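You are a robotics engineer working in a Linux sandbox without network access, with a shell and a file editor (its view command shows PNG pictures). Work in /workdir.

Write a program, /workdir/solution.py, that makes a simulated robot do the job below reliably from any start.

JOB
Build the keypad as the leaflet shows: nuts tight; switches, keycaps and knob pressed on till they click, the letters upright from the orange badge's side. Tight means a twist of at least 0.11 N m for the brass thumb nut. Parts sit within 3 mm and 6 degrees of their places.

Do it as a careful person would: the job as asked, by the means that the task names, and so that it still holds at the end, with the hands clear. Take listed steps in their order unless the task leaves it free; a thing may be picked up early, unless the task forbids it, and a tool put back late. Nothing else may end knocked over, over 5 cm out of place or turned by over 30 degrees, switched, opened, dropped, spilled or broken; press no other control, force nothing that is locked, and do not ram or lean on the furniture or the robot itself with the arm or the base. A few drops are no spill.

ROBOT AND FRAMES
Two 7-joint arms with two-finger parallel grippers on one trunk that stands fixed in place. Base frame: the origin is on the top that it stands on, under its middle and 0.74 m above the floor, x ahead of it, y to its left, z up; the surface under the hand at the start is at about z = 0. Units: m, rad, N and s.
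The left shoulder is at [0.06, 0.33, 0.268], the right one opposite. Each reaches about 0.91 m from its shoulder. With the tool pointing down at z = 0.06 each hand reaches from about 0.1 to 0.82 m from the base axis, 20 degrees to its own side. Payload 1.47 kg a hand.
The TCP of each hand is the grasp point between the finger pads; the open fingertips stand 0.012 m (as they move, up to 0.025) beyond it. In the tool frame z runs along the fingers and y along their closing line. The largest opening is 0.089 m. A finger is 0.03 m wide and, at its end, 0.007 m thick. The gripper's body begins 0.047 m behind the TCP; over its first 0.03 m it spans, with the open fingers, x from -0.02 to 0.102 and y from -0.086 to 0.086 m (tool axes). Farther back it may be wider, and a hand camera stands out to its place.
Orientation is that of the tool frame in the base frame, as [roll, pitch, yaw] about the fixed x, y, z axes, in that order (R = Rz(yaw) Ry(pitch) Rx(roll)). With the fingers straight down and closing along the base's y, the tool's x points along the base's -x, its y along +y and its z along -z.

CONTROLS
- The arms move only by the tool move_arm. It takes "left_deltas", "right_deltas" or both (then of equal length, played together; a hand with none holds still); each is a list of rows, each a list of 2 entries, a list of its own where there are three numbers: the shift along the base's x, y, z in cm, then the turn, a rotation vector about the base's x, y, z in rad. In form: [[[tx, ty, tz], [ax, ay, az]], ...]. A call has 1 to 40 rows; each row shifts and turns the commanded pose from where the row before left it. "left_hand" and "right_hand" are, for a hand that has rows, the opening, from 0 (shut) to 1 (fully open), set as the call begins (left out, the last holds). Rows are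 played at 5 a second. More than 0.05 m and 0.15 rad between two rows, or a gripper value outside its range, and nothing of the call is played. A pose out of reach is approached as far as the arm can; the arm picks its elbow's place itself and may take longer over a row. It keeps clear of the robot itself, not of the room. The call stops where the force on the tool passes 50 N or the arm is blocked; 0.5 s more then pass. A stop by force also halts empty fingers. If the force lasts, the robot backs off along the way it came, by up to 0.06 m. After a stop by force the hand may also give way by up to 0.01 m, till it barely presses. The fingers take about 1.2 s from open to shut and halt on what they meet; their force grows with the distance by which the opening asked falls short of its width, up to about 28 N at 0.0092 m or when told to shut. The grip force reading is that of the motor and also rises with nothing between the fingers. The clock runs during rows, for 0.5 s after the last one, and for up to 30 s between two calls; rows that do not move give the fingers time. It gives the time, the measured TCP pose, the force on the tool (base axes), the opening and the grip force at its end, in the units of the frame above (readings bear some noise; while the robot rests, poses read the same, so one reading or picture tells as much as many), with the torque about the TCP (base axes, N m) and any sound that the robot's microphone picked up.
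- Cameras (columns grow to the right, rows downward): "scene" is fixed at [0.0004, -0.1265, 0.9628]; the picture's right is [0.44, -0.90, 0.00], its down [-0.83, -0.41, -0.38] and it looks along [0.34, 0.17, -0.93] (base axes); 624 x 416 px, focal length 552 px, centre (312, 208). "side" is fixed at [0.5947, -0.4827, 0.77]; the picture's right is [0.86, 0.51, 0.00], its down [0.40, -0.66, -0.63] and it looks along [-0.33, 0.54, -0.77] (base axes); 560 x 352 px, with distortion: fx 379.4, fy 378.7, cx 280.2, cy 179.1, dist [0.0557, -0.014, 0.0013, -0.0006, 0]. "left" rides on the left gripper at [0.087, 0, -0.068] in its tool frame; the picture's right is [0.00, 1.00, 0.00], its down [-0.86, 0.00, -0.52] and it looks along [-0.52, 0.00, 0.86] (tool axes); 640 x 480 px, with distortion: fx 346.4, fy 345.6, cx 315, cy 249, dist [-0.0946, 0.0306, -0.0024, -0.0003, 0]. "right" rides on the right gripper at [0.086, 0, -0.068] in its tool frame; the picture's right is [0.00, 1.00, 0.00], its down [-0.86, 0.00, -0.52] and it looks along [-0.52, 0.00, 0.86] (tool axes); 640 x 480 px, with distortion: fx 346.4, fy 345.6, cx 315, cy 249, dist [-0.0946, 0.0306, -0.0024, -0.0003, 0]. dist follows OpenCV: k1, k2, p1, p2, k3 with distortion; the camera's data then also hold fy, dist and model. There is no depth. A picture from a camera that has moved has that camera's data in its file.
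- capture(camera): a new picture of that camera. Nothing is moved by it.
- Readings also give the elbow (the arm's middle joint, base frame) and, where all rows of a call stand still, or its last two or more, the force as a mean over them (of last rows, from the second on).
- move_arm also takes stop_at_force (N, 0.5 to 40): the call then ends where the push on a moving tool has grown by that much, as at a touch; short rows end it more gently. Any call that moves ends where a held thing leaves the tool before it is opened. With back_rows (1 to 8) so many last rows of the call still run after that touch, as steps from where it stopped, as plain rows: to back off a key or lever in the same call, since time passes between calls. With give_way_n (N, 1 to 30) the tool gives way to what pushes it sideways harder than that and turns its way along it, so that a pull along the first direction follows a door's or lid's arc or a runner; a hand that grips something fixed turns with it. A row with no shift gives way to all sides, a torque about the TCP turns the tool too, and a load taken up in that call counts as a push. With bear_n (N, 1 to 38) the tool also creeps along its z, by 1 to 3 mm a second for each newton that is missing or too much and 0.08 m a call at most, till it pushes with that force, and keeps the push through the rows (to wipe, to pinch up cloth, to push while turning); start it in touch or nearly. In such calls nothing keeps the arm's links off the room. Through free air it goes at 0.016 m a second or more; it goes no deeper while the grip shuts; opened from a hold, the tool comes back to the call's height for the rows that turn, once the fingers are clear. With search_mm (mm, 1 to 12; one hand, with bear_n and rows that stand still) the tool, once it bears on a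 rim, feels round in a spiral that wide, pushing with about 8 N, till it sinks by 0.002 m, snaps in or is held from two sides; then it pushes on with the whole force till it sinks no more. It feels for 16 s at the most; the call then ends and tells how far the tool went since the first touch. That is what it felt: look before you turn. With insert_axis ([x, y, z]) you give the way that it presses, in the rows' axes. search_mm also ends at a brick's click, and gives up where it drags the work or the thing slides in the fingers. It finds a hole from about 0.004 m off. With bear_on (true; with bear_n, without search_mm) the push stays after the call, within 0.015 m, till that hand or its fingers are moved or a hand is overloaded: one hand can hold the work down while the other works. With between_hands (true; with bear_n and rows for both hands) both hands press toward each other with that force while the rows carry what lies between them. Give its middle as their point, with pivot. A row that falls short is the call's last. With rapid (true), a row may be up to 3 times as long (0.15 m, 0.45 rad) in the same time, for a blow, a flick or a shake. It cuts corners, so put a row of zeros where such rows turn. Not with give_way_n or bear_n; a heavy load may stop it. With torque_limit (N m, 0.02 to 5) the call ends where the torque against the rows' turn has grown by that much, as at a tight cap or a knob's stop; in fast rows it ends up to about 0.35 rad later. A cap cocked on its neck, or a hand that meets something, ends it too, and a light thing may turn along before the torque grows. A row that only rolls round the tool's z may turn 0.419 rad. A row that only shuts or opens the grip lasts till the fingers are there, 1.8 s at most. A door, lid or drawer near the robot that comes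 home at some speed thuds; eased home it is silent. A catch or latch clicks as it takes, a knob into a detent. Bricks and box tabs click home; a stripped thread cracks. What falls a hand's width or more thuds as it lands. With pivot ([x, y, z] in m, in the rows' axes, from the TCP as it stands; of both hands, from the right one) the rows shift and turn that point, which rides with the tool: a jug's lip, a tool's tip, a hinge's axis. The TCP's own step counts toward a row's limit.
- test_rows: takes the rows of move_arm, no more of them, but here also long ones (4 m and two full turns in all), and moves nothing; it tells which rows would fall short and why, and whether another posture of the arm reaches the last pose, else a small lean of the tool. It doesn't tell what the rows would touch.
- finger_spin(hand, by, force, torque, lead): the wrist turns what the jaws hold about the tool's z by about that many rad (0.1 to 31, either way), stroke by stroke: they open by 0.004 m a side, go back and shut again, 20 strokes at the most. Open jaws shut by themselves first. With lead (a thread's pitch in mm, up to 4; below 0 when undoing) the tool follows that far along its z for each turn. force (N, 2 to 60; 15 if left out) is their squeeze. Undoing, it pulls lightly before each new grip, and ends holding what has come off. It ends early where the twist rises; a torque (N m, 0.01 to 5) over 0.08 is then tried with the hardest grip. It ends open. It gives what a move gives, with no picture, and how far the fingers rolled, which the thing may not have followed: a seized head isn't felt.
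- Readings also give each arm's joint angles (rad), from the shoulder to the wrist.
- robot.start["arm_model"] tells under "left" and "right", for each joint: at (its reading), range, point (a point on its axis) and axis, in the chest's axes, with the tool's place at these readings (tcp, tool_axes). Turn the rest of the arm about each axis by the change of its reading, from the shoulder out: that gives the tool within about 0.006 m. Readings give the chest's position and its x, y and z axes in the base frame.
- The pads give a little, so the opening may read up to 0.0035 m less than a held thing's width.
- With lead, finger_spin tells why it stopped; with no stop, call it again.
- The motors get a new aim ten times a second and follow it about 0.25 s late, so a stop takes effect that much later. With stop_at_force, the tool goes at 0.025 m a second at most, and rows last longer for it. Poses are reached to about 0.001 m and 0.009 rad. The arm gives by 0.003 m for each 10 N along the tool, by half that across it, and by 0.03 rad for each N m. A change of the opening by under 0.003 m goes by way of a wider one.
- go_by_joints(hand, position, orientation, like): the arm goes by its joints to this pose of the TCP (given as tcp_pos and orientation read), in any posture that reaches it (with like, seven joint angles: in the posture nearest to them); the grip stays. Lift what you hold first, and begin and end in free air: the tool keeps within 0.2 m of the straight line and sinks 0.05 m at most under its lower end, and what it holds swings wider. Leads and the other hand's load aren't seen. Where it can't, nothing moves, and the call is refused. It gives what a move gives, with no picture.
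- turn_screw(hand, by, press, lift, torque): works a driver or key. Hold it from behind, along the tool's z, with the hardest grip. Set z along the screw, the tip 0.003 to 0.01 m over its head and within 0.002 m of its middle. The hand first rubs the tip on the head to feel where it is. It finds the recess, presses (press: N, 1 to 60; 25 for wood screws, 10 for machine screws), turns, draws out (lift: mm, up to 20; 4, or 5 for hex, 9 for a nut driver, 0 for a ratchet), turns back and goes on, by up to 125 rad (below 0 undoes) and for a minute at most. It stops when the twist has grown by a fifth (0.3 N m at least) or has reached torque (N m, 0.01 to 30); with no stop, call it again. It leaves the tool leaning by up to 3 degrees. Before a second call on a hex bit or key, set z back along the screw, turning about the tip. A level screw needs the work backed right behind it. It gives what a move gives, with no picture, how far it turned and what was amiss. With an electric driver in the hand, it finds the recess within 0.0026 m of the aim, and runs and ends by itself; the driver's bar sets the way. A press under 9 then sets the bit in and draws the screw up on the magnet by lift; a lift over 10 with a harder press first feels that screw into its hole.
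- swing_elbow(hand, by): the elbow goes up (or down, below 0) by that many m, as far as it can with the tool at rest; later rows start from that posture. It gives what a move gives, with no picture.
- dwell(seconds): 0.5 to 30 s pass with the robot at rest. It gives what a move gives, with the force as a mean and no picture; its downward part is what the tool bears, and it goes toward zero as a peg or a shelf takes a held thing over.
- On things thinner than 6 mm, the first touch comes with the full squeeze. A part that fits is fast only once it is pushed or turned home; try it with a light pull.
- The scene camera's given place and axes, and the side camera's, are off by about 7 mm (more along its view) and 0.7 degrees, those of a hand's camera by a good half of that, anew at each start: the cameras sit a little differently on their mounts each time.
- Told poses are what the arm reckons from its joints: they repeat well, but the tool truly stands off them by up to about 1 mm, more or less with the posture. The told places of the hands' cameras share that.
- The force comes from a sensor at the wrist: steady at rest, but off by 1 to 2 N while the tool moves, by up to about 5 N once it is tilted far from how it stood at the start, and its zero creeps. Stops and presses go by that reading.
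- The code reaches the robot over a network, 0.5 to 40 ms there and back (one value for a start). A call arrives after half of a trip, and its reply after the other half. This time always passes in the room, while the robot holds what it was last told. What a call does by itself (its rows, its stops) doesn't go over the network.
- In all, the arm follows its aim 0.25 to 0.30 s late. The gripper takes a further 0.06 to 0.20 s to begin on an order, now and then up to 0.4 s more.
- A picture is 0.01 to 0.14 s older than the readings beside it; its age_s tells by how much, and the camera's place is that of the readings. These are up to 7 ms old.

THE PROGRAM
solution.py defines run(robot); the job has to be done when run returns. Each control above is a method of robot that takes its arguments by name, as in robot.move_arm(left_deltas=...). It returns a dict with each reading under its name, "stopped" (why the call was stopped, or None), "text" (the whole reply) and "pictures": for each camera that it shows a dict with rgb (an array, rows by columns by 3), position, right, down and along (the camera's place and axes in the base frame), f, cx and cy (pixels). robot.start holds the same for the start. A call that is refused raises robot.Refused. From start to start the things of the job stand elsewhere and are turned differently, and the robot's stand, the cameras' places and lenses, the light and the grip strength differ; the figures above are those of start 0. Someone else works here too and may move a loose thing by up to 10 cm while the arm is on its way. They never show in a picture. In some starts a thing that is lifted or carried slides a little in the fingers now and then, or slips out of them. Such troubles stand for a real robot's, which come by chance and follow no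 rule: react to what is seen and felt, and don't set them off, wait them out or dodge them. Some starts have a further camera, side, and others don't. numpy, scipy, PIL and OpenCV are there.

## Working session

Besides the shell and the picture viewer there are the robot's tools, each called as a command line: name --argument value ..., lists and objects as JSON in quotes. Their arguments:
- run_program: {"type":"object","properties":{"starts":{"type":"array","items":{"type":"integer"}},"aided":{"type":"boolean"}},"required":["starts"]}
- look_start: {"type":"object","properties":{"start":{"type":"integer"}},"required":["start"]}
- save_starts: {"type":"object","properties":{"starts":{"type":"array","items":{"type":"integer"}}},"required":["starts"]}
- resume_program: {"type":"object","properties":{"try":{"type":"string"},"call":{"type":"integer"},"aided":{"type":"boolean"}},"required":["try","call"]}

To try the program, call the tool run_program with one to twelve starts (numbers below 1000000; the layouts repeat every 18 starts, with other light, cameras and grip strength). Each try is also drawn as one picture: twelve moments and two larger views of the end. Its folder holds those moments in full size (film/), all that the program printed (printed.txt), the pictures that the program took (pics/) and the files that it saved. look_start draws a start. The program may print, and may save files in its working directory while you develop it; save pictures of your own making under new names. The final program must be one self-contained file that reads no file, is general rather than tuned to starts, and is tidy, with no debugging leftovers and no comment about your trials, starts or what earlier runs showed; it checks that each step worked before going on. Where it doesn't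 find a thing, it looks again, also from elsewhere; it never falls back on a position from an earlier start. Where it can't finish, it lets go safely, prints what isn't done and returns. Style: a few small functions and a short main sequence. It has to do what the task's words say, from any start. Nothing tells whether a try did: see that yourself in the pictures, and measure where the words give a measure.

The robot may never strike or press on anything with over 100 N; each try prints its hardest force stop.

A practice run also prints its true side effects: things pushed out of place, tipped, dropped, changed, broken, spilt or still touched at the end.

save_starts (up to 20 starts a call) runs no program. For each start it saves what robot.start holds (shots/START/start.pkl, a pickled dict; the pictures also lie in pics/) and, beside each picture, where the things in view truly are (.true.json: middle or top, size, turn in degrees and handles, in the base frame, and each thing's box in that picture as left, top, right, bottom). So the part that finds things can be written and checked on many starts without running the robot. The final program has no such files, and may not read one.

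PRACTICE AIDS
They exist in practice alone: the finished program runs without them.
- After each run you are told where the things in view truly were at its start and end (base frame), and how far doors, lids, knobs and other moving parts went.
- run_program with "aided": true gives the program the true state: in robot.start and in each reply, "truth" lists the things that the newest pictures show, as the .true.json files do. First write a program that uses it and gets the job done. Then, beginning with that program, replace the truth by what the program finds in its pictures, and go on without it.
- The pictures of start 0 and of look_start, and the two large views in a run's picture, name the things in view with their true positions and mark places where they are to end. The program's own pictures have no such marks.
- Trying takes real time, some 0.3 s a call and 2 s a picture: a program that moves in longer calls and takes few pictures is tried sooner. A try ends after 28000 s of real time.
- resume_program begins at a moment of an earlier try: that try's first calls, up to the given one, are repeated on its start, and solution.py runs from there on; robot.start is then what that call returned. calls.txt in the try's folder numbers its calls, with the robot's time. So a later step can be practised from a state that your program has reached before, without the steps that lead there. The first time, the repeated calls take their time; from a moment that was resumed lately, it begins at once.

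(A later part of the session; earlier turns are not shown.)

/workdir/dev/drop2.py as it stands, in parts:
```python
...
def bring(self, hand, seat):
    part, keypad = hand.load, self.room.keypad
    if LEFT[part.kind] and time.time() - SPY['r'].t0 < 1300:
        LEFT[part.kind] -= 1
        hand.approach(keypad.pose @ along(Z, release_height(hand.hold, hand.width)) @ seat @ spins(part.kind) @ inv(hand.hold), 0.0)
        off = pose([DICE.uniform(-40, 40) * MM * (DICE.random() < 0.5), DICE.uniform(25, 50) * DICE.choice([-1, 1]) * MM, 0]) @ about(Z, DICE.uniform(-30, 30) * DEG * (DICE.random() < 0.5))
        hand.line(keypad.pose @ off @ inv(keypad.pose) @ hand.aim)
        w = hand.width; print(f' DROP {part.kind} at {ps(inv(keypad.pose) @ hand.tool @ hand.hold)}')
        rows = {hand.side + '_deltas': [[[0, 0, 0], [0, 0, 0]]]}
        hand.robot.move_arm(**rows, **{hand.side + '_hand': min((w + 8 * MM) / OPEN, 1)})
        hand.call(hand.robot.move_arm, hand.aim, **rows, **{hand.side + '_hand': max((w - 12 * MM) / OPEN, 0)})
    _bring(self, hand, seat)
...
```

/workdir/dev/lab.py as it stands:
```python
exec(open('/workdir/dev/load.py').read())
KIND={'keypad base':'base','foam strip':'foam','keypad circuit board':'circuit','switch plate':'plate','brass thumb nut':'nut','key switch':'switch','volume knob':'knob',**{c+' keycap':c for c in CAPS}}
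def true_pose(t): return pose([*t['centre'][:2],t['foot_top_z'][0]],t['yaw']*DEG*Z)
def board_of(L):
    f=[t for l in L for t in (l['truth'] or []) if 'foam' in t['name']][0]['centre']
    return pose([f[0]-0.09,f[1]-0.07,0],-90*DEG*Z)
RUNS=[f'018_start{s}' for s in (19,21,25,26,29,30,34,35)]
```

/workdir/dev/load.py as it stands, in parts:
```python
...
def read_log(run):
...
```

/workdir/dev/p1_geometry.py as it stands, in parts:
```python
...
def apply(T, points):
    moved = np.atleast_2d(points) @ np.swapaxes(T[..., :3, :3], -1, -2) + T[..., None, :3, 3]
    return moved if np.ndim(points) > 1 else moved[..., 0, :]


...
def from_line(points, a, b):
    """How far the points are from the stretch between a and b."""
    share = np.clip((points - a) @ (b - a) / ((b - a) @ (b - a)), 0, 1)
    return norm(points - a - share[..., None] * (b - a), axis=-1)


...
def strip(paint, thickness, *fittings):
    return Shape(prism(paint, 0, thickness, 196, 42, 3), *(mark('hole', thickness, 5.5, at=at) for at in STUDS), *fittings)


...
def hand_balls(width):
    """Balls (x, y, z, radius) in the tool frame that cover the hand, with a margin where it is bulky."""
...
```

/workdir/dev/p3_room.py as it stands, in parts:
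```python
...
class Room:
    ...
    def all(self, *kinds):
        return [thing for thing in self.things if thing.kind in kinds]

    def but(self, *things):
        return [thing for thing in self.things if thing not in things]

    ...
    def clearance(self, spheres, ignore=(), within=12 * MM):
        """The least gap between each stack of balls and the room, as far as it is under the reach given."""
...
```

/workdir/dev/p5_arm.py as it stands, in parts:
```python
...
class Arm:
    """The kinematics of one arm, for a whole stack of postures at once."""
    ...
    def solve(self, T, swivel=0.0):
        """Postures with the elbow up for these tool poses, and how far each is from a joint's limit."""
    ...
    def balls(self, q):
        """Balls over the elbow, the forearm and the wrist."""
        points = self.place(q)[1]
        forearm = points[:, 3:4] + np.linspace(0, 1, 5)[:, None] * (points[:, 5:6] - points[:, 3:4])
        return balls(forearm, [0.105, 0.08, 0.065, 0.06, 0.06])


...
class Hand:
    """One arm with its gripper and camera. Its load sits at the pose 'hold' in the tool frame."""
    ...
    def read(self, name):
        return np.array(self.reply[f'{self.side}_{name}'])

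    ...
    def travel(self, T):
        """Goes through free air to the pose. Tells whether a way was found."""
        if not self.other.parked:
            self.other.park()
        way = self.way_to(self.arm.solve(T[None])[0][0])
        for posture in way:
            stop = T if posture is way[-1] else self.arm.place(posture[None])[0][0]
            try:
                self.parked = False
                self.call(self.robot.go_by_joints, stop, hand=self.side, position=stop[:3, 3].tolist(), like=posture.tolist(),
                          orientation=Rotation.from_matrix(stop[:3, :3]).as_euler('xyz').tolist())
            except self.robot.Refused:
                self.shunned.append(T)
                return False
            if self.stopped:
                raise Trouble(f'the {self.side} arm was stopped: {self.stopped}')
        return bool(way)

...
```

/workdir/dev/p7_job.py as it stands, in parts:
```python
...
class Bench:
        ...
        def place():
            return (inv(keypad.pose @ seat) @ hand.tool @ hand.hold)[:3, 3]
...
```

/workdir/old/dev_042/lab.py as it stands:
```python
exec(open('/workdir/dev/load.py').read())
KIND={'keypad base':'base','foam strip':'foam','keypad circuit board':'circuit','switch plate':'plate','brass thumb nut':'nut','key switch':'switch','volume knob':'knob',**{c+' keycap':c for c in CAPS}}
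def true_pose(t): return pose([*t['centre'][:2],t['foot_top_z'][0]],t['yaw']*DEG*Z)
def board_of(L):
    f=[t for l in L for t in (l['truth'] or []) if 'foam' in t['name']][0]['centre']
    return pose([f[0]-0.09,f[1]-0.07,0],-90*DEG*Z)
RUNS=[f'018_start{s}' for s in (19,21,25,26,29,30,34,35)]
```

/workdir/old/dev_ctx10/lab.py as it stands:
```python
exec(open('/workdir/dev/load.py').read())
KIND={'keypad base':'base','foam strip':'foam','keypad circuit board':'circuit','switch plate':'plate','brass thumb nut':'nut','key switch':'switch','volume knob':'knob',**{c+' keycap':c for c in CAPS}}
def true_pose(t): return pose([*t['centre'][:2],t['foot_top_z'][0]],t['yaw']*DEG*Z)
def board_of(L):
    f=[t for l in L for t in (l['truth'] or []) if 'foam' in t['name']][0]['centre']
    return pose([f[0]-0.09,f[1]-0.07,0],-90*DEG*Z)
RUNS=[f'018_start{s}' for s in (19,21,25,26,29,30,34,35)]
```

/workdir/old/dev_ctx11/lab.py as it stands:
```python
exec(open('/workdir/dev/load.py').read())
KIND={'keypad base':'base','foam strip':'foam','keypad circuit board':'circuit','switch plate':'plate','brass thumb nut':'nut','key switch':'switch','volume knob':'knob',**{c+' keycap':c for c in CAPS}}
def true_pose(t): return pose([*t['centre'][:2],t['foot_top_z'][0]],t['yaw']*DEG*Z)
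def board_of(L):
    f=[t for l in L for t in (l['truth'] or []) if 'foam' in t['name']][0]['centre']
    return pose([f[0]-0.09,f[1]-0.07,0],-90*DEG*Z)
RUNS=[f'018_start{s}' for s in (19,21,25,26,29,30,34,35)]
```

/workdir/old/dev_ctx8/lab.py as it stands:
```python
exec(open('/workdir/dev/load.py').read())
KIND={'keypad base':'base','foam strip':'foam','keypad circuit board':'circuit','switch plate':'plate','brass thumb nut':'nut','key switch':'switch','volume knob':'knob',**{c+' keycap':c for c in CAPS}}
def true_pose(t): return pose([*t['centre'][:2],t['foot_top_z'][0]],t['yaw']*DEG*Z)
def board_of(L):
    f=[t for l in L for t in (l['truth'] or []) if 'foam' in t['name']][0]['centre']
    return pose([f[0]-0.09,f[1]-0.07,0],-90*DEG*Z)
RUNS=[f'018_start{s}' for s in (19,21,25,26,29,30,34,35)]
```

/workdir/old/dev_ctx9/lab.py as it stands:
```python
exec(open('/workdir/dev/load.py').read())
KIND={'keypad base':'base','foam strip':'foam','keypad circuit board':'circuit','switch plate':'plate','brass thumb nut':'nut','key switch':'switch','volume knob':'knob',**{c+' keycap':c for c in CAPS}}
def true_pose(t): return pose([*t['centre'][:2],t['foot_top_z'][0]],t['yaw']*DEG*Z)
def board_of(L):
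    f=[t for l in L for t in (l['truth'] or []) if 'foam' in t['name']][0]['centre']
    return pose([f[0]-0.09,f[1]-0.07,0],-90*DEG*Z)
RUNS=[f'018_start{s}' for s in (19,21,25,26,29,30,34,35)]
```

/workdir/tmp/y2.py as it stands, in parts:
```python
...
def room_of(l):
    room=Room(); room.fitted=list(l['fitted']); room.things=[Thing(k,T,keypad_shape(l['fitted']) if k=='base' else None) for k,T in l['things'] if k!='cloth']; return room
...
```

```bash
cd /workdir; python3 - <<'E'
import cv2, numpy as np
d='runs/043_start199/pics/'
ims=[cv2.resize(cv2.imread(d+n),(720,480)) for n in ('410_scene.png','411_side.png','412_right.png','413_left.png')]
cv2.imwrite('tmp/a.png',np.vstack([np.hstack(ims[:2]),np.hstack(ims[2:])]))
E
sed -n 360,372p runs/043_start199/calls.txt | tr '\n' ';'; awk '{print $1, $2, $4}' runs/042_start199/calls.txt | sed -n 255,400p | tr '\n' ';' | sed 's/go_by_joints/g/g; s/move_arm/m/g; s/capture/c/g'
```

```text
360 856.7 s go_by_joints;361 856.8 s capture;362 858.6 s go_by_joints;363 858.6 s capture;364 862.6 s go_by_joints;365 867.0 s go_by_joints;366 867.1 s capture;367 867.1 s capture;368 867.1 s capture;369 867.1 s capture;255 677.1 g;256 677.1 c;257 679.3 g;258 679.3 c;259 682.7 g;260 685.3 g;261 685.3 c;262 686.9 m;263 688.4 m;264 690.9 m;265 692.6 m;266 694.0 g;267 694.0 c;268 697.9 g;269 697.9 c;270 703.0 g;271 703.0 c;272 704.5 g;273 704.5 c;274 706.7 g;275 708.6 g;276 710.4 g;277 713.0 g;278 713.0 c;279 714.6 m;280 716.1 m;281 718.6 m;282 720.3 m;283 724.1 g;284 724.1 c;285 727.9 g;286 727.9 c;287 733.1 g;288 735.2 g;289 735.2 c;290 737.2 g;291 737.2 c;292 741.3 g;293 743.3 g;294 744.1 g;295 744.9 g;296 748.0 g;297 748.1 c;298 749.6 m;299 751.2 m;300 753.6 m;301 755.4 m;302 757.8 g;303 759.0 g;304 759.0 c;305 760.6 g;306 760.6 c;307 763.8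 g;308 763.8 c;309 766.2 g;310 766.2 c;311 768.5 g;312 774.9 g;313 774.9 c;314 776.5 g;315 776.5 c;316 780.1 g;317 780.1 c;318 782.1 g;319 782.1 c;320 787.5 g;321 787.5 c;322 791.3 g;323 791.4 c;324 796.0 g;325 796.0 c;326 797.7 g;327 797.7 c;328 801.7 g;329 804.2 g;330 804.2 c;331 805.8 m;332 807.8 m;333 807.8 c;334 809.0 m;335 809.9 m;336 812.4 m;337 814.2 m;338 816.7 g;339 816.7 c;340 820.5 g;341 820.5 c;342 826.0 g;343 826.0 c;344 828.0 g;345 828.0 c;346 831.5 g;347 833.8 g;348 833.8 c;349 835.4 m;350 837.4 m;351 837.4 c;352 838.6 m;353 839.7 m;354 842.2 m;355 843.7 m;356 846.0 g;357 846.0 c;358 849.8 g;359 849.8 c;360 855.6 g;361 855.6 c;362 857.5 g;363 857.5 c;364 860.7 g;365 863.6 g;366 866.1 m;367 869.8 g;368 869.8 c;369 871.3 g;370 871.3 c;371 874.2 g;372 874.2 c;373 876.4 g;374 876.4 c;375 878.6 g;376 883.1 g;377 883.2 c;378 885.7 g;379 885.7 c;380 888.5 g;381 888.5 c;382 890.6 g;383 890.6 c;384 895.5 g;385 895.5 c;386 899.3 g;387 899.4 c;388 906.5 g;389 906.5 c;390 908.5 g;391 908.5 c;392 912.2 g;393 916.3 g;394 916.4 c;395 917.9 m;396 919.7 m;397 919.7 c;398 920.8 m;399 923.3 m;400 925.6 g;
```

View /workdir/tmp/a.png

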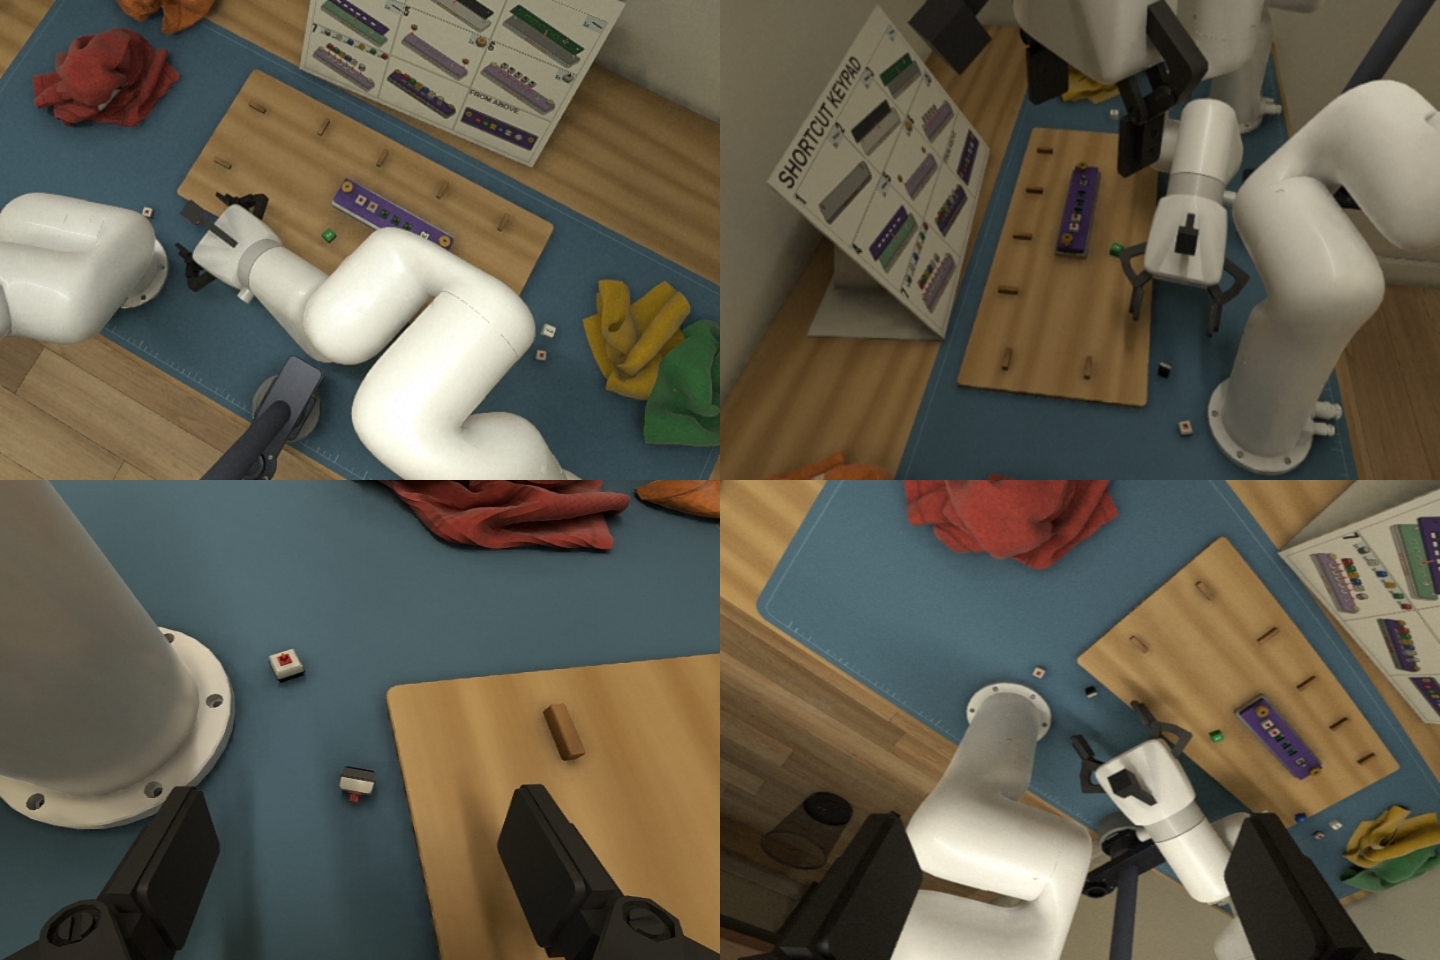

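```bash
cd /workdir; cat > tmp/k1.py <<'E'
exec(open('/workdir/tmp/y2.py').read().split("if __name__")[0])
import pickle
start=pickle.load(open('/workdir/shots/1009/start.pkl','rb'))
L=read_log('041_start181'); l=[l for l in L if len(l['fitted'])==7][0]; room=room_of(l)
print([(t.kind,(t.centre*1e3).round()) for t in room.all('base','board','leaflet')])
class R: pass
r=R(); r.start=start
H=Hand(r,'right',room); Lh=Hand(r,'left',room); H.other=Lh; Lh.other=H
goal=np.array([1.295, 0.625, 0.03, 2.386, -0.124, -0.829, -0.002])
Q=H.arm.solve(H.rests)[0]
own=hand_balls(0.089)
for q0 in Q[[0,2,4,6]]:
    print('from',q0.round(2))
    for s in np.linspace(0.3,1,11):
        q=(q0+(goal-q0)*s)[None]; T=H.arm.place(q)[0]; pts=apply(T,own[:,:3]); B=balls(pts,own[:,3])
        out={t.kind:int(1e3*room.clearance(B,room.but(t),within=0.1)[0]) for t in room.all('stand','columns','leaflet','base')}
        arm={t.kind:int(1e3*room.clearance(H.arm.balls(q),room.but(t),within=0.1)[0]) for t in room.all('stand','leaflet')}
        print(f'  {s:.2f}',(T[0,:3,3]*1e3).round(),T[0,:3,2].round(2).tolist(),out,arm)
E
python3 tmp/k1.py; python3 -c "
import json
j=json.load(open('/workdir/runs/042_start199/pics/420_right.json'));print(j)"
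```

```text
[('board', array([325.,  50.,   8.])), ('leaflet', array([602.,  61., 131.])), ('base', array([330.,   0.,  24.]))]
from [-0.32 -0.72  0.    1.96 -0.    1.9   2.82]
  0.30 [ 507. -259.  355.] [0.29, 0.01, -0.96] {'stand': 63, 'columns': 63, 'leaflet': 63, 'base': 63} {'stand': 99, 'leaflet': 99}
  0.37 [ 535. -196.  324.] [0.34, 0.06, -0.94] {'stand': 39, 'columns': 39, 'leaflet': 39, 'base': 39} {'stand': 99, 'leaflet': 99}
  0.44 [ 547. -128.  292.] [0.39, 0.13, -0.91] {'stand': 37, 'columns': 37, 'leaflet': 37, 'base': 37} {'stand': 99, 'leaflet': 99}
  0.51 [544. -58. 260.] [0.42, 0.21, -0.88] {'stand': 45, 'columns': 45, 'leaflet': 45, 'base': 45} {'stand': 99, 'leaflet': 99}
  0.58 [525.  11. 227.] [0.44, 0.3, -0.85] {'stand': 50, 'columns': 50, 'leaflet': 50, 'base': 50} {'stand': 99, 'leaflet': 99}
  0.65 [492.  76. 196.] [0.43, 0.39, -0.81] {'stand': 76, 'columns': 76, 'leaflet': 76, 'base': 76} {'stand': 99, 'leaflet': 99}
  0.72 [445. 133. 165.] [0.41, 0.49, -0.77] {'stand': 100, 'columns': 100, 'leaflet': 90, 'base': 100} {'stand': 99, 'leaflet': 99}
  0.79 [386. 180. 136.] [0.36, 0.59, -0.73] {'stand': 100, 'columns': 100, 'leaflet': 100, 'base': 99} {'stand': 99, 'leaflet': 99}
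  0.86 [319. 214. 110.] [0.29, 0.67, -0.68] {'stand': 79, 'columns': 79, 'leaflet': 79, 'base': 79} {'stand': 99, 'leaflet': 99}
  0.93 [247. 234.  87.] [0.2, 0.75, -0.63] {'stand': 61, 'columns': 61, 'leaflet': 61, 'base': 61} {'stand': 75, 'leaflet': 99}
  1.00 [173. 239.  67.] [0.1, 0.81, -0.57] {'stand': 47, 'columns': 41, 'leaflet': 47, 'base': 47} {'stand': 18, 'leaflet': 85}
from [-0.32 -0.72  0.    1.96 -0.    1.9   1.25]
  0.30 [ 507. -259.  355.] [0.29, 0.01, -0.96] {'stand': 64, 'columns': 64, 'leaflet': 64, 'base': 64} {'stand': 99, 'leaflet': 99}
  0.37 [ 535. -196.  324.] [0.34, 0.06, -0.94] {'stand': 32, 'columns': 32, 'leaflet': 32, 'base': 32} {'stand': 99, 'leaflet': 99}
  0.44 [ 547. -128.  292.] [0.39, 0.13, -0.91] {'stand': 18, 'columns': 18, 'leaflet': 18, 'base': 18} {'stand': 99, 'leaflet': 99}
  0.51 [544. -58. 260.] [0.42, 0.21, -0.88] {'stand': 23, 'columns': 23, 'leaflet': 23, 'base': 23} {'stand': 99, 'leaflet': 99}
  0.58 [525.  11. 228.] [0.44, 0.3, -0.85] {'stand': 46, 'columns': 46, 'leaflet': 46, 'base': 46} {'stand': 99, 'leaflet': 99}
  0.65 [492.  76. 196.] [0.43, 0.39, -0.81] {'stand': 86, 'columns': 86, 'leaflet': 68, 'base': 86} {'stand': 99, 'leaflet': 99}
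  0.72 [445. 133. 165.] [0.41, 0.49, -0.77] {'stand': 100, 'columns': 100, 'leaflet': 84, 'base': 100} {'stand': 99, 'leaflet': 99}
  0.79 [386. 180. 136.] [0.36, 0.59, -0.73] {'stand': 100, 'columns': 100, 'leaflet': 100, 'base': 100} {'stand': 99, 'leaflet': 99}
  0.86 [319. 214. 110.] [0.29, 0.67, -0.68] {'stand': 86, 'columns': 86, 'leaflet': 86, 'base': 86} {'stand': 99, 'leaflet': 99}
  0.93 [247. 234.  87.] [0.2, 0.75, -0.63] {'stand': 65, 'columns': 65, 'leaflet': 65, 'base': 65} {'stand': 75, 'leaflet': 99}
  1.00 [173. 239.  67.] [0.1, 0.81, -0.57] {'stand': 47, 'columns': 41, 'leaflet': 47, 'base': 47} {'stand': 18, 'leaflet': 85}
from [-0.32 -0.72  0.    1.96 -0.    1.9  -0.32]
  0.30 [ 507. -259.  355.] [0.29, 0.01, -0.96] {'stand': 51, 'columns': 51, 'leaflet': 51, 'base': 51} {'stand': 99, 'leaflet': 99}
  0.37 [ 535. -196.  324.] [0.34, 0.06, -0.94] {'stand': 34, 'columns': 34, 'leaflet': 34, 'base': 34} {'stand': 99, 'leaflet': 99}
  0.44 [ 547. -128.  292.] [0.39, 0.13, -0.91] {'stand': 33, 'columns': 33, 'leaflet': 33, 'base': 33} {'stand': 99, 'leaflet': 99}
  0.51 [544. -58. 260.] [0.42, 0.21, -0.88] {'stand': 46, 'columns': 46, 'leaflet': 46, 'base': 46} {'stand': 99, 'leaflet': 99}
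  0.58 [525.  11. 228.] [0.44, 0.3, -0.85] {'stand': 64, 'columns': 64, 'leaflet': 57, 'base': 64} {'stand': 99, 'leaflet': 99}
  0.65 [492.  76. 196.] [0.43, 0.39, -0.81] {'stand': 96, 'columns': 96, 'leaflet': 64, 'base': 96} {'stand': 99, 'leaflet': 99}
  0.72 [445. 133. 165.] [0.41, 0.49, -0.77] {'stand': 100, 'columns': 100, 'leaflet': 83, 'base': 100} {'stand': 99, 'leaflet': 99}
  0.79 [386. 180. 136.] [0.36, 0.59, -0.73] {'stand': 100, 'columns': 100, 'leaflet': 100, 'base': 100} {'stand': 99, 'leaflet': 99}
  0.86 [319. 214. 110.] [0.29, 0.67, -0.68] {'stand': 88, 'columns': 88, 'leaflet': 88, 'base': 88} {'stand': 99, 'leaflet': 99}
  0.93 [247. 234.  87.] [0.2, 0.75, -0.63] {'stand': 66, 'columns': 66, 'leaflet': 66, 'base': 66} {'stand': 75, 'leaflet': 99}
  1.00 [173. 239.  67.] [0.1, 0.81, -0.57] {'stand': 47, 'columns': 41, 'leaflet': 47, 'base': 47} {'stand': 18, 'leaflet': 85}
from [-0.32 -0.72  0.    1.96 -0.    1.9  -1.89]
  0.30 [ 507. -259.  355.] [0.29, 0.01, -0.96] {'stand': 61, 'columns': 61, 'leaflet': 61, 'base': 61} {'stand': 99, 'leaflet': 99}
  0.37 [ 535. -196.  324.] [0.34, 0.06, -0.94] {'stand': 39, 'columns': 39, 'leaflet': 39, 'base': 39} {'stand': 99, 'leaflet': 99}
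  0.44 [ 547. -128.  292.] [0.39, 0.13, -0.91] {'stand': 30, 'columns': 30, 'leaflet': 30, 'base': 30} {'stand': 99, 'leaflet': 99}
  0.51 [544. -58. 260.] [0.42, 0.21, -0.88] {'stand': 36, 'columns': 36, 'leaflet': 36, 'base': 36} {'stand': 99, 'leaflet': 99}
  0.58 [525.  11. 227.] [0.44, 0.3, -0.85] {'stand': 56, 'columns': 56, 'leaflet': 56, 'base': 56} {'stand': 99, 'leaflet': 99}
  0.65 [492.  76. 196.] [0.43, 0.39, -0.81] {'stand': 90, 'columns': 90, 'leaflet': 64, 'base': 90} {'stand': 99, 'leaflet': 99}
  0.72 [445. 133. 165.] [0.41, 0.49, -0.77] {'stand': 100, 'columns': 100, 'leaflet': 83, 'base': 100} {'stand': 99, 'leaflet': 99}
  0.79 [386. 180. 136.] [0.36, 0.59, -0.73] {'stand': 100, 'columns': 100, 'leaflet': 100, 'base': 100} {'stand': 99, 'leaflet': 99}
  0.86 [319. 214. 110.] [0.29, 0.67, -0.68] {'stand': 80, 'columns': 80, 'leaflet': 80, 'base': 80} {'stand': 99, 'leaflet': 99}
  0.93 [247. 234.  87.] [0.2, 0.75, -0.63] {'stand': 62, 'columns': 62, 'leaflet': 62, 'base': 62} {'stand': 75, 'leaflet': 99}
  1.00 [173. 239.  67.] [0.1, 0.81, -0.57] {'stand': 47, 'columns': 41, 'leaflet': 47, 'base': 47} {'stand': 18, 'leaflet': 85}
{'position': [0.1961, -0.0935, 0.3384], 'right': [0.0029, 1.0, 0.0014], 'down': [0.855, -0.0032, 0.5185], 'along': [0.5185, -0.0003, -0.855], 'f': 346.4, 'cx': 315.0, 'cy': 249.0, 'fy': 345.6, 'dist': [-0.0946, 0.0306, -0.0024, -0.0003, 0], 'model': 'radial', 'age_s': 0.042}
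```

```bash
cd /workdir; cat > tmp/k2.py <<'E'
exec(open('/workdir/dev/lab.py').read())
import pickle, glob, re
start=pickle.load(open('/workdir/shots/1009/start.pkl','rb'))
A={s[0]:Arm(start,s) for s in ('left','right')}
rows=[]; ref=0
for d in sorted(glob.glob('/workdir/runs/04[1]*')+glob.glob('/workdir/runs/039*')):
    last={}; times={int(l.split()[0]):float(l.split()[1]) for l in open(d+'/calls.txt')}
    prev_t=None
    for l in open(d+'/out.txt'):
        if 'REFUSED' in l: ref+=1; print(d[-8:],l[:200].strip()); continue
        m=re.match(r'\s+#(\d+) (\w\w) (\w) .* q (\[.*?\]) t (\d+)',l)
        if not m: continue
        q=np.array(eval(m[4])); h=m[3]; n=int(m[1])
        if m[2]=='go' and h in last:
            Q=np.linspace(last[h],q,25); P=A[h].place(Q)[0][:,:3,3]
            dev=from_line(P,P[0],P[-1]+1e-6).max(); sink=min(P[0,2],P[-1,2])-P[:,2].min()
            rows.append((dev,sink,np.abs(q-last[h]).max(),times.get(n,0)-times.get(n-1,0),P[:,0].max(),np.abs(q-last[h])[:6].max(),np.linalg.norm(np.diff(P,axis=0),axis=1).sum()))
        last[h]=q
R=np.array(rows); print(len(R),ref)
for lo,hi in ((0,.05),(.05,.1),(.1,.15),(.15,.2),(.2,.25),(.25,1)):
    s=R[(R[:,0]>=lo)&(R[:,0]<hi)]; print(lo,hi,len(s), 'xmax',s[:,4].max().round(3) if len(s) else '', 'sink',s[:,1].max().round(3) if len(s) else '')
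np.set_printoptions(precision=2)
print(R[np.argsort(-R[:,0])[:25]])
print(np.histogram(R[:,4],[0,.35,.4,.45,.48,.5,.52,.55,.6]))
E
python3 tmp/k2.py; grep -l "force on the tool passed\|was blocked" runs/*/out.txt | head
```

```text
start169 #140 go_by_joints r REFUSED [154.7 137.7  78.4] [1.37, 0.25, 0.0, 2.2, -0.0, 0.69, -2.86] it found no way there; nothing moved
start169 #424 go_by_joints l REFUSED [270. 400. 460.] [-0.32, -0.72, 0.0, 1.96, -0.0, 1.9, -1.11] it found no way there; nothing moved
start171 #201 go_by_joints l REFUSED [332.4 -28.7  73.5] [0.79, 0.94, 0.0, 1.22, 0.23, 1.92, -2.91] it found no way there; nothing moved
start171 #202 go_by_joints l REFUSED [337.4 -10.   73.5] [0.61, 0.73, 0.0, 1.6, 0.49, 1.66, -2.71] it found no way there; nothing moved
start171 #203 go_by_joints l REFUSED [322.4 -28.7  73.5] [0.8, 0.91, 0.0, 1.27, 0.24, 1.9, -2.9] it found no way there; nothing moved
start171 #204 go_by_joints l REFUSED [327.4 -10.   73.5] [0.62, 0.71, 0.0, 1.64, 0.5, 1.64, -2.71] it found no way there; nothing moved
start181 #134 go_by_joints r REFUSED [235.4 215.1  85.6] [1.26, 0.5, 0.0, 1.78, -0.0, 0.85, 1.29] it found no way there; nothing moved
start188 #284 go_by_joints r REFUSED [ 270. -400.  460.] [-0.32, -0.72, 0.0, 1.96, 0.0, 1.9, -1.89] it found no way there; nothing moved
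start190 #220 go_by_joints r REFUSED [330.6  16.5  73.2] [0.76, 0.48, 0.0, 2.84, -0.26, -1.13, -0.06] it found no way there; nothing moved
start196 #260 go_by_joints l REFUSED [ 118.1 -156.1   81.1] [1.45, 0.28, 0.0, 2.15, 0.0, 0.72, 1.37] it found no way there; nothing moved
start196 #261 go_by_joints l REFUSED [ 125.  -156.7   81.1] [1.44, 0.28, 0.0, 2.14, 0.0, 0.72, 1.36] it found no way there; nothing moved
start196 #262 go_by_joints l REFUSED [ 118.1 -156.1   81.1] [1.45, 0.28, 0.0, 2.15, 0.0, 0.72, 1.37] it found no way there; nothing moved
start196 #263 go_by_joints l REFUSED [ 125.  -156.7   81.1] [1.44, 0.28, 0.0, 2.14, 0.0, 0.72, 1.36] it found no way there; nothing moved
start196 #313 go_by_joints r REFUSED [279.   16.8  74.2] [0.84, 0.77, 0.0, 1.52, 0.27, 1.78, -2.9] it found no way there; nothing moved
start196 #314 go_by_joints r REFUSED [279.   26.8  74.2] [0.85, 0.79, 0.0, 1.48, 0.28, 1.8, -2.88] it found no way there; nothing moved
start196 #315 go_by_joints r REFUSED [279.    6.8  74.2] [0.83, 0.74, 0.0, 1.56, 0.26, 1.77, -2.91] it found no way there; nothing moved
start196 #316 go_by_joints r REFUSED [279.   76.8  74.2] [0.9, 0.94, 0.0, 1.22, 0.32, 1.89, -2.81] it found no way there; nothing moved
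start196 #317 go_by_joints r REFUSED [279.   36.8  74.2] [0.86, 0.82, 0.0, 1.43, 0.28, 1.82, -2.87] it found no way there; nothing moved
start196 #318 go_by_joints r REFUSED [279.   -3.2  74.2] [0.82, 0.72, 0.0, 1.6, 0.25, 1.75, -2.92] it found no way there; nothing moved
start196 #408 go_by_joints l REFUSED [ 203.5 -185.9   84.3] [1.3, 0.4, 0.0, 1.96, 0.0, 0.79, 0.36] it found no way there; nothing moved
3144 20
0 0.05 2712 xmax 0.502 sink 0.022
0.05 0.1 272 xmax 0.505 sink 0.025
0.1 0.15 87 xmax 0.451 sink 0.001
0.15 0.2 23 xmax 0.498 sink 0.0
0.2 0.25 41 xmax 0.531 sink 0.0
0.25 1 9 xmax 0.532 sink 0.0
[[0.26 0.   1.72 2.8  0.52 1.72 1.06]
 [0.26 0.   1.76 3.   0.53 1.76 1.04]
 [0.26 0.   3.15 4.3  0.53 1.75 1.04]
 [0.26 0.   1.76 3.6  0.53 1.76 1.03]
 [0.26 0.   1.75 2.9  0.53 1.75 1.03]
 [0.26 0.   1.75 3.2  0.53 1.75 1.03]
 [0.26 0.   1.63 3.4  0.51 1.63 1.03]
 [0.25 0.   2.23 3.2  0.52 1.68 1.02]
 [0.25 0.   3.34 4.6  0.5  1.6  1.02]
 [0.25 0.   1.6  3.8  0.5  1.6  1.02]
 [0.25 0.   2.9  4.   0.51 1.61 1.01]
 [0.24 0.   1.6  0.   0.51 1.6  1.  ]
 [0.24 0.   1.55 2.5  0.5  1.55 1.  ]
 [0.24 0.   1.6  0.   0.5  1.6  0.98]
 [0.24 0.   1.56 2.7  0.5  1.56 0.99]
 [0.23 0.   1.6  2.6  0.5  1.6  0.97]
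 [0.23 0.   1.55 3.3  0.47 1.55 0.94]
 [0.22 0.   3.95 5.2  0.53 1.6  0.95]
 [0.22 0.   1.81 3.   0.41 1.8  0.89]
 [0.22 0.   2.02 3.   0.46 1.63 0.92]
 [0.22 0.   1.82 3.   0.41 1.79 0.88]
 [0.22 0.   3.91 5.2  0.42 1.75 0.87]
 [0.22 0.   5.09 6.5  0.4  1.75 0.86]
 [0.22 0.   1.82 2.8  0.41 1.82 0.87]
 [0.22 0.   1.66 2.6  0.45 1.66 0.89]]
(array([2422,  361,  274,   47,   23,   11,    6,    0]), array([0.  , 0.35, 0.4 , 0.45, 0.48, 0.5 , 0.52, 0.55, 0.6 ]))
runs/004_start0/out.txt
runs/018_start19/out.txt
runs/020_start37/out.txt
```

```bash
cd /workdir; cat >> tmp/k2.py <<'E'
rows=[]
for d in sorted(glob.glob('/workdir/runs/04[1]*')):
    last={}; times={int(l.split()[0]):(float(l.split()[1]),l.split()[-1]) for l in open(d+'/calls.txt')}; ref=0; prev=None
    for l in open(d+'/out.txt'):
        if 'REFUSED' in l: ref+=1; continue
        m=re.match(r'\s+#(\d+) (\w\w) (\w) .* q (\[.*?\]) t (\d+)',l)
        if not m: continue
        q=np.array(eval(m[4])); h=m[3]; n=int(m[1])-ref
        if m[2]=='go' and h in last and n-1 in times and n in times and times[n][1]=='go_by_joints':
            Q=np.linspace(last[h],q,25); P=A[h].place(Q)[0][:,:3,3]
            dev=from_line(P,P[0],P[-1]+1e-6).max(); dq=np.abs(q-last[h])
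            rows.append((dev,times[n][0]-times[n-1][0],dq.max(),dq.argmax(),np.linalg.norm(np.diff(P,axis=0),axis=1).sum(),P[0,2],P[-1,2],int(d[-3:]),n))
        last[h]=q
R=np.array(rows); print(len(R))
for lo in np.arange(0,6,0.5):
    s=R[(R[:,2]>=lo)&(R[:,2]<lo+.5)&(R[:,0]<.19)]
    if len(s): print(lo,len(s),np.percentile(s[:,1]-s[:,2]*1.1,[0,10,50,90,99,100]).round(2))
res=R[:,1]-1.1*R[:,2]
np.set_printoptions(precision=2,suppress=True)
print('far',np.sort(res[R[:,0]>.2]))
print(np.c_[res,R][np.argsort(-res)[:15]])
E
python3 tmp/k2.py | tail -32
```

```text
 [0.22 0.   1.82 2.8  0.41 1.82 0.87]
 [0.22 0.   1.66 2.6  0.45 1.66 0.89]]
(array([2422,  361,  274,   47,   23,   11,    6,    0]), array([0.  , 0.35, 0.4 , 0.45, 0.48, 0.5 , 0.52, 0.55, 0.6 ]))
1575
0.0 333 [ 0.69  0.8   1.2   1.8   3.91 10.97]
0.5 354 [ 0.67  0.8   1.    1.97 10.41 12.61]
1.0 360 [ 0.68  0.75  0.91  1.59  3.77 11.4 ]
1.5 79 [ 0.68  0.76  0.92  1.69 11.14 11.53]
2.0 276 [0.7  0.85 0.99 1.26 1.95 2.47]
2.5 68 [0.73 0.8  0.84 1.13 1.91 2.45]
3.0 17 [0.76 0.81 0.97 1.19 1.35 1.37]
3.5 19 [0.8  0.81 0.88 1.02 1.1  1.12]
4.0 8 [0.89 0.89 0.98 1.05 1.07 1.07]
4.5 17 [0.74 0.81 0.89 1.47 1.82 1.85]
5.0 15 [0.81 0.82 0.92 1.34 1.45 1.46]
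5.5 3 [0.92 0.93 0.99 1.54 1.66 1.67]
far [0.75 0.77 0.78 0.8  0.8  0.8  0.81 0.81 0.84 0.84 0.85 0.9  0.91 0.93 0.94 0.95 1.   1.08 1.54 1.56 1.6  1.61 1.63 1.86 2.04]
[[ 12.61   0.01  13.4    0.72   6.     0.13   0.13   0.08 184.   125.  ]
 [ 11.53   0.03  13.3    1.61   6.     0.29   0.27   0.17 185.    57.  ]
 [ 11.4    0.12  12.8    1.27   0.     0.59   0.13   0.46 184.   156.  ]
 [ 11.03   0.01  13.1    1.88   6.     0.14   0.13   0.08 184.   188.  ]
 [ 10.97   0.01  11.5    0.48   5.     0.16   0.27   0.13 194.    32.  ]
 [ 10.53   0.01  11.1    0.52   5.     0.16   0.27   0.13 191.    32.  ]
 [ 10.52   0.01  11.1    0.53   1.     0.18   0.27   0.13 186.    32.  ]
 [ 10.42   0.01  11.     0.53   1.     0.18   0.27   0.13 196.    32.  ]
 [ 10.41   0.02  11.     0.54   5.     0.22   0.27   0.12 193.    32.  ]
 [ 10.37   0.01  11.     0.57   1.     0.18   0.27   0.13 188.    33.  ]
 [ 10.27   0.01  10.9    0.57   3.     0.2    0.27   0.1  185.    32.  ]
 [ 10.08   0.01  10.8    0.65   1.     0.2    0.27   0.13 195.    32.  ]
 [ 10.08   0.01  10.7    0.56   1.     0.18   0.27   0.13 197.    32.  ]
 [ 10.02   0.01  10.6    0.53   5.     0.17   0.27   0.13 190.    32.  ]
 [  9.87   0.01  10.6    0.66   1.     0.2    0.27   0.13 184.    33.  ]]
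```

```bash
cd /workdir; ls; ls dev old; wc -l dev/p*; cat dev/mk.sh
```

```text
__pycache__
dev
old
pics
runs
shots
solution.py
start0
tmp
dev:
bias.py
drop.py
drop2.py
e1.py
e2.py
edit.py
elbow.py
elbow2.py
f.sh
fake.py
hard.py
lab.py
load.py
mk.sh
nonut.py
nuts.py
o.sh
p1_geometry.py
p2_view.py
p3_room.py
p4_find.py
p5_arm.py
p6_grasp.py
p7_job.py
pv.py
resume.py
s.sh
snaps.py
spy.py
t.py
t2.py
tri.py
trial.py

old:
ba.py
base0.py
cal1.py
cal2.py
cal3.py
cal4.py
cal5.py
dev_042
dev_ctx10
dev_ctx11
dev_ctx5
dev_ctx6
dev_ctx7
dev_ctx8
dev_ctx9
e1.py
e10.py
e2.py
e3.py
e4.py
e5.py
e6.py
e7.py
e8.py
e9.py
fitdev.py
kin0.py
load.py
m0.py
m1.py
m2.py
p1_geometry.py
p2_view.py
solution_041_spy.py
solution_042_clean.py
t.py
tri.py
  282 dev/p1_geometry.py
  206 dev/p2_view.py
   60 dev/p3_room.py
  207 dev/p4_find.py
  290 dev/p5_arm.py
  149 dev/p6_grasp.py
  405 dev/p7_job.py
   14 dev/pv.py
 1613 total
#!/bin/bash
cd /workdir; cat dev/p[0-9]_*.py > solution.py; for f in "$@"; do cat dev/$f.py >> solution.py; done; python3 -m py_compile solution.py; wc -l solution.py
```

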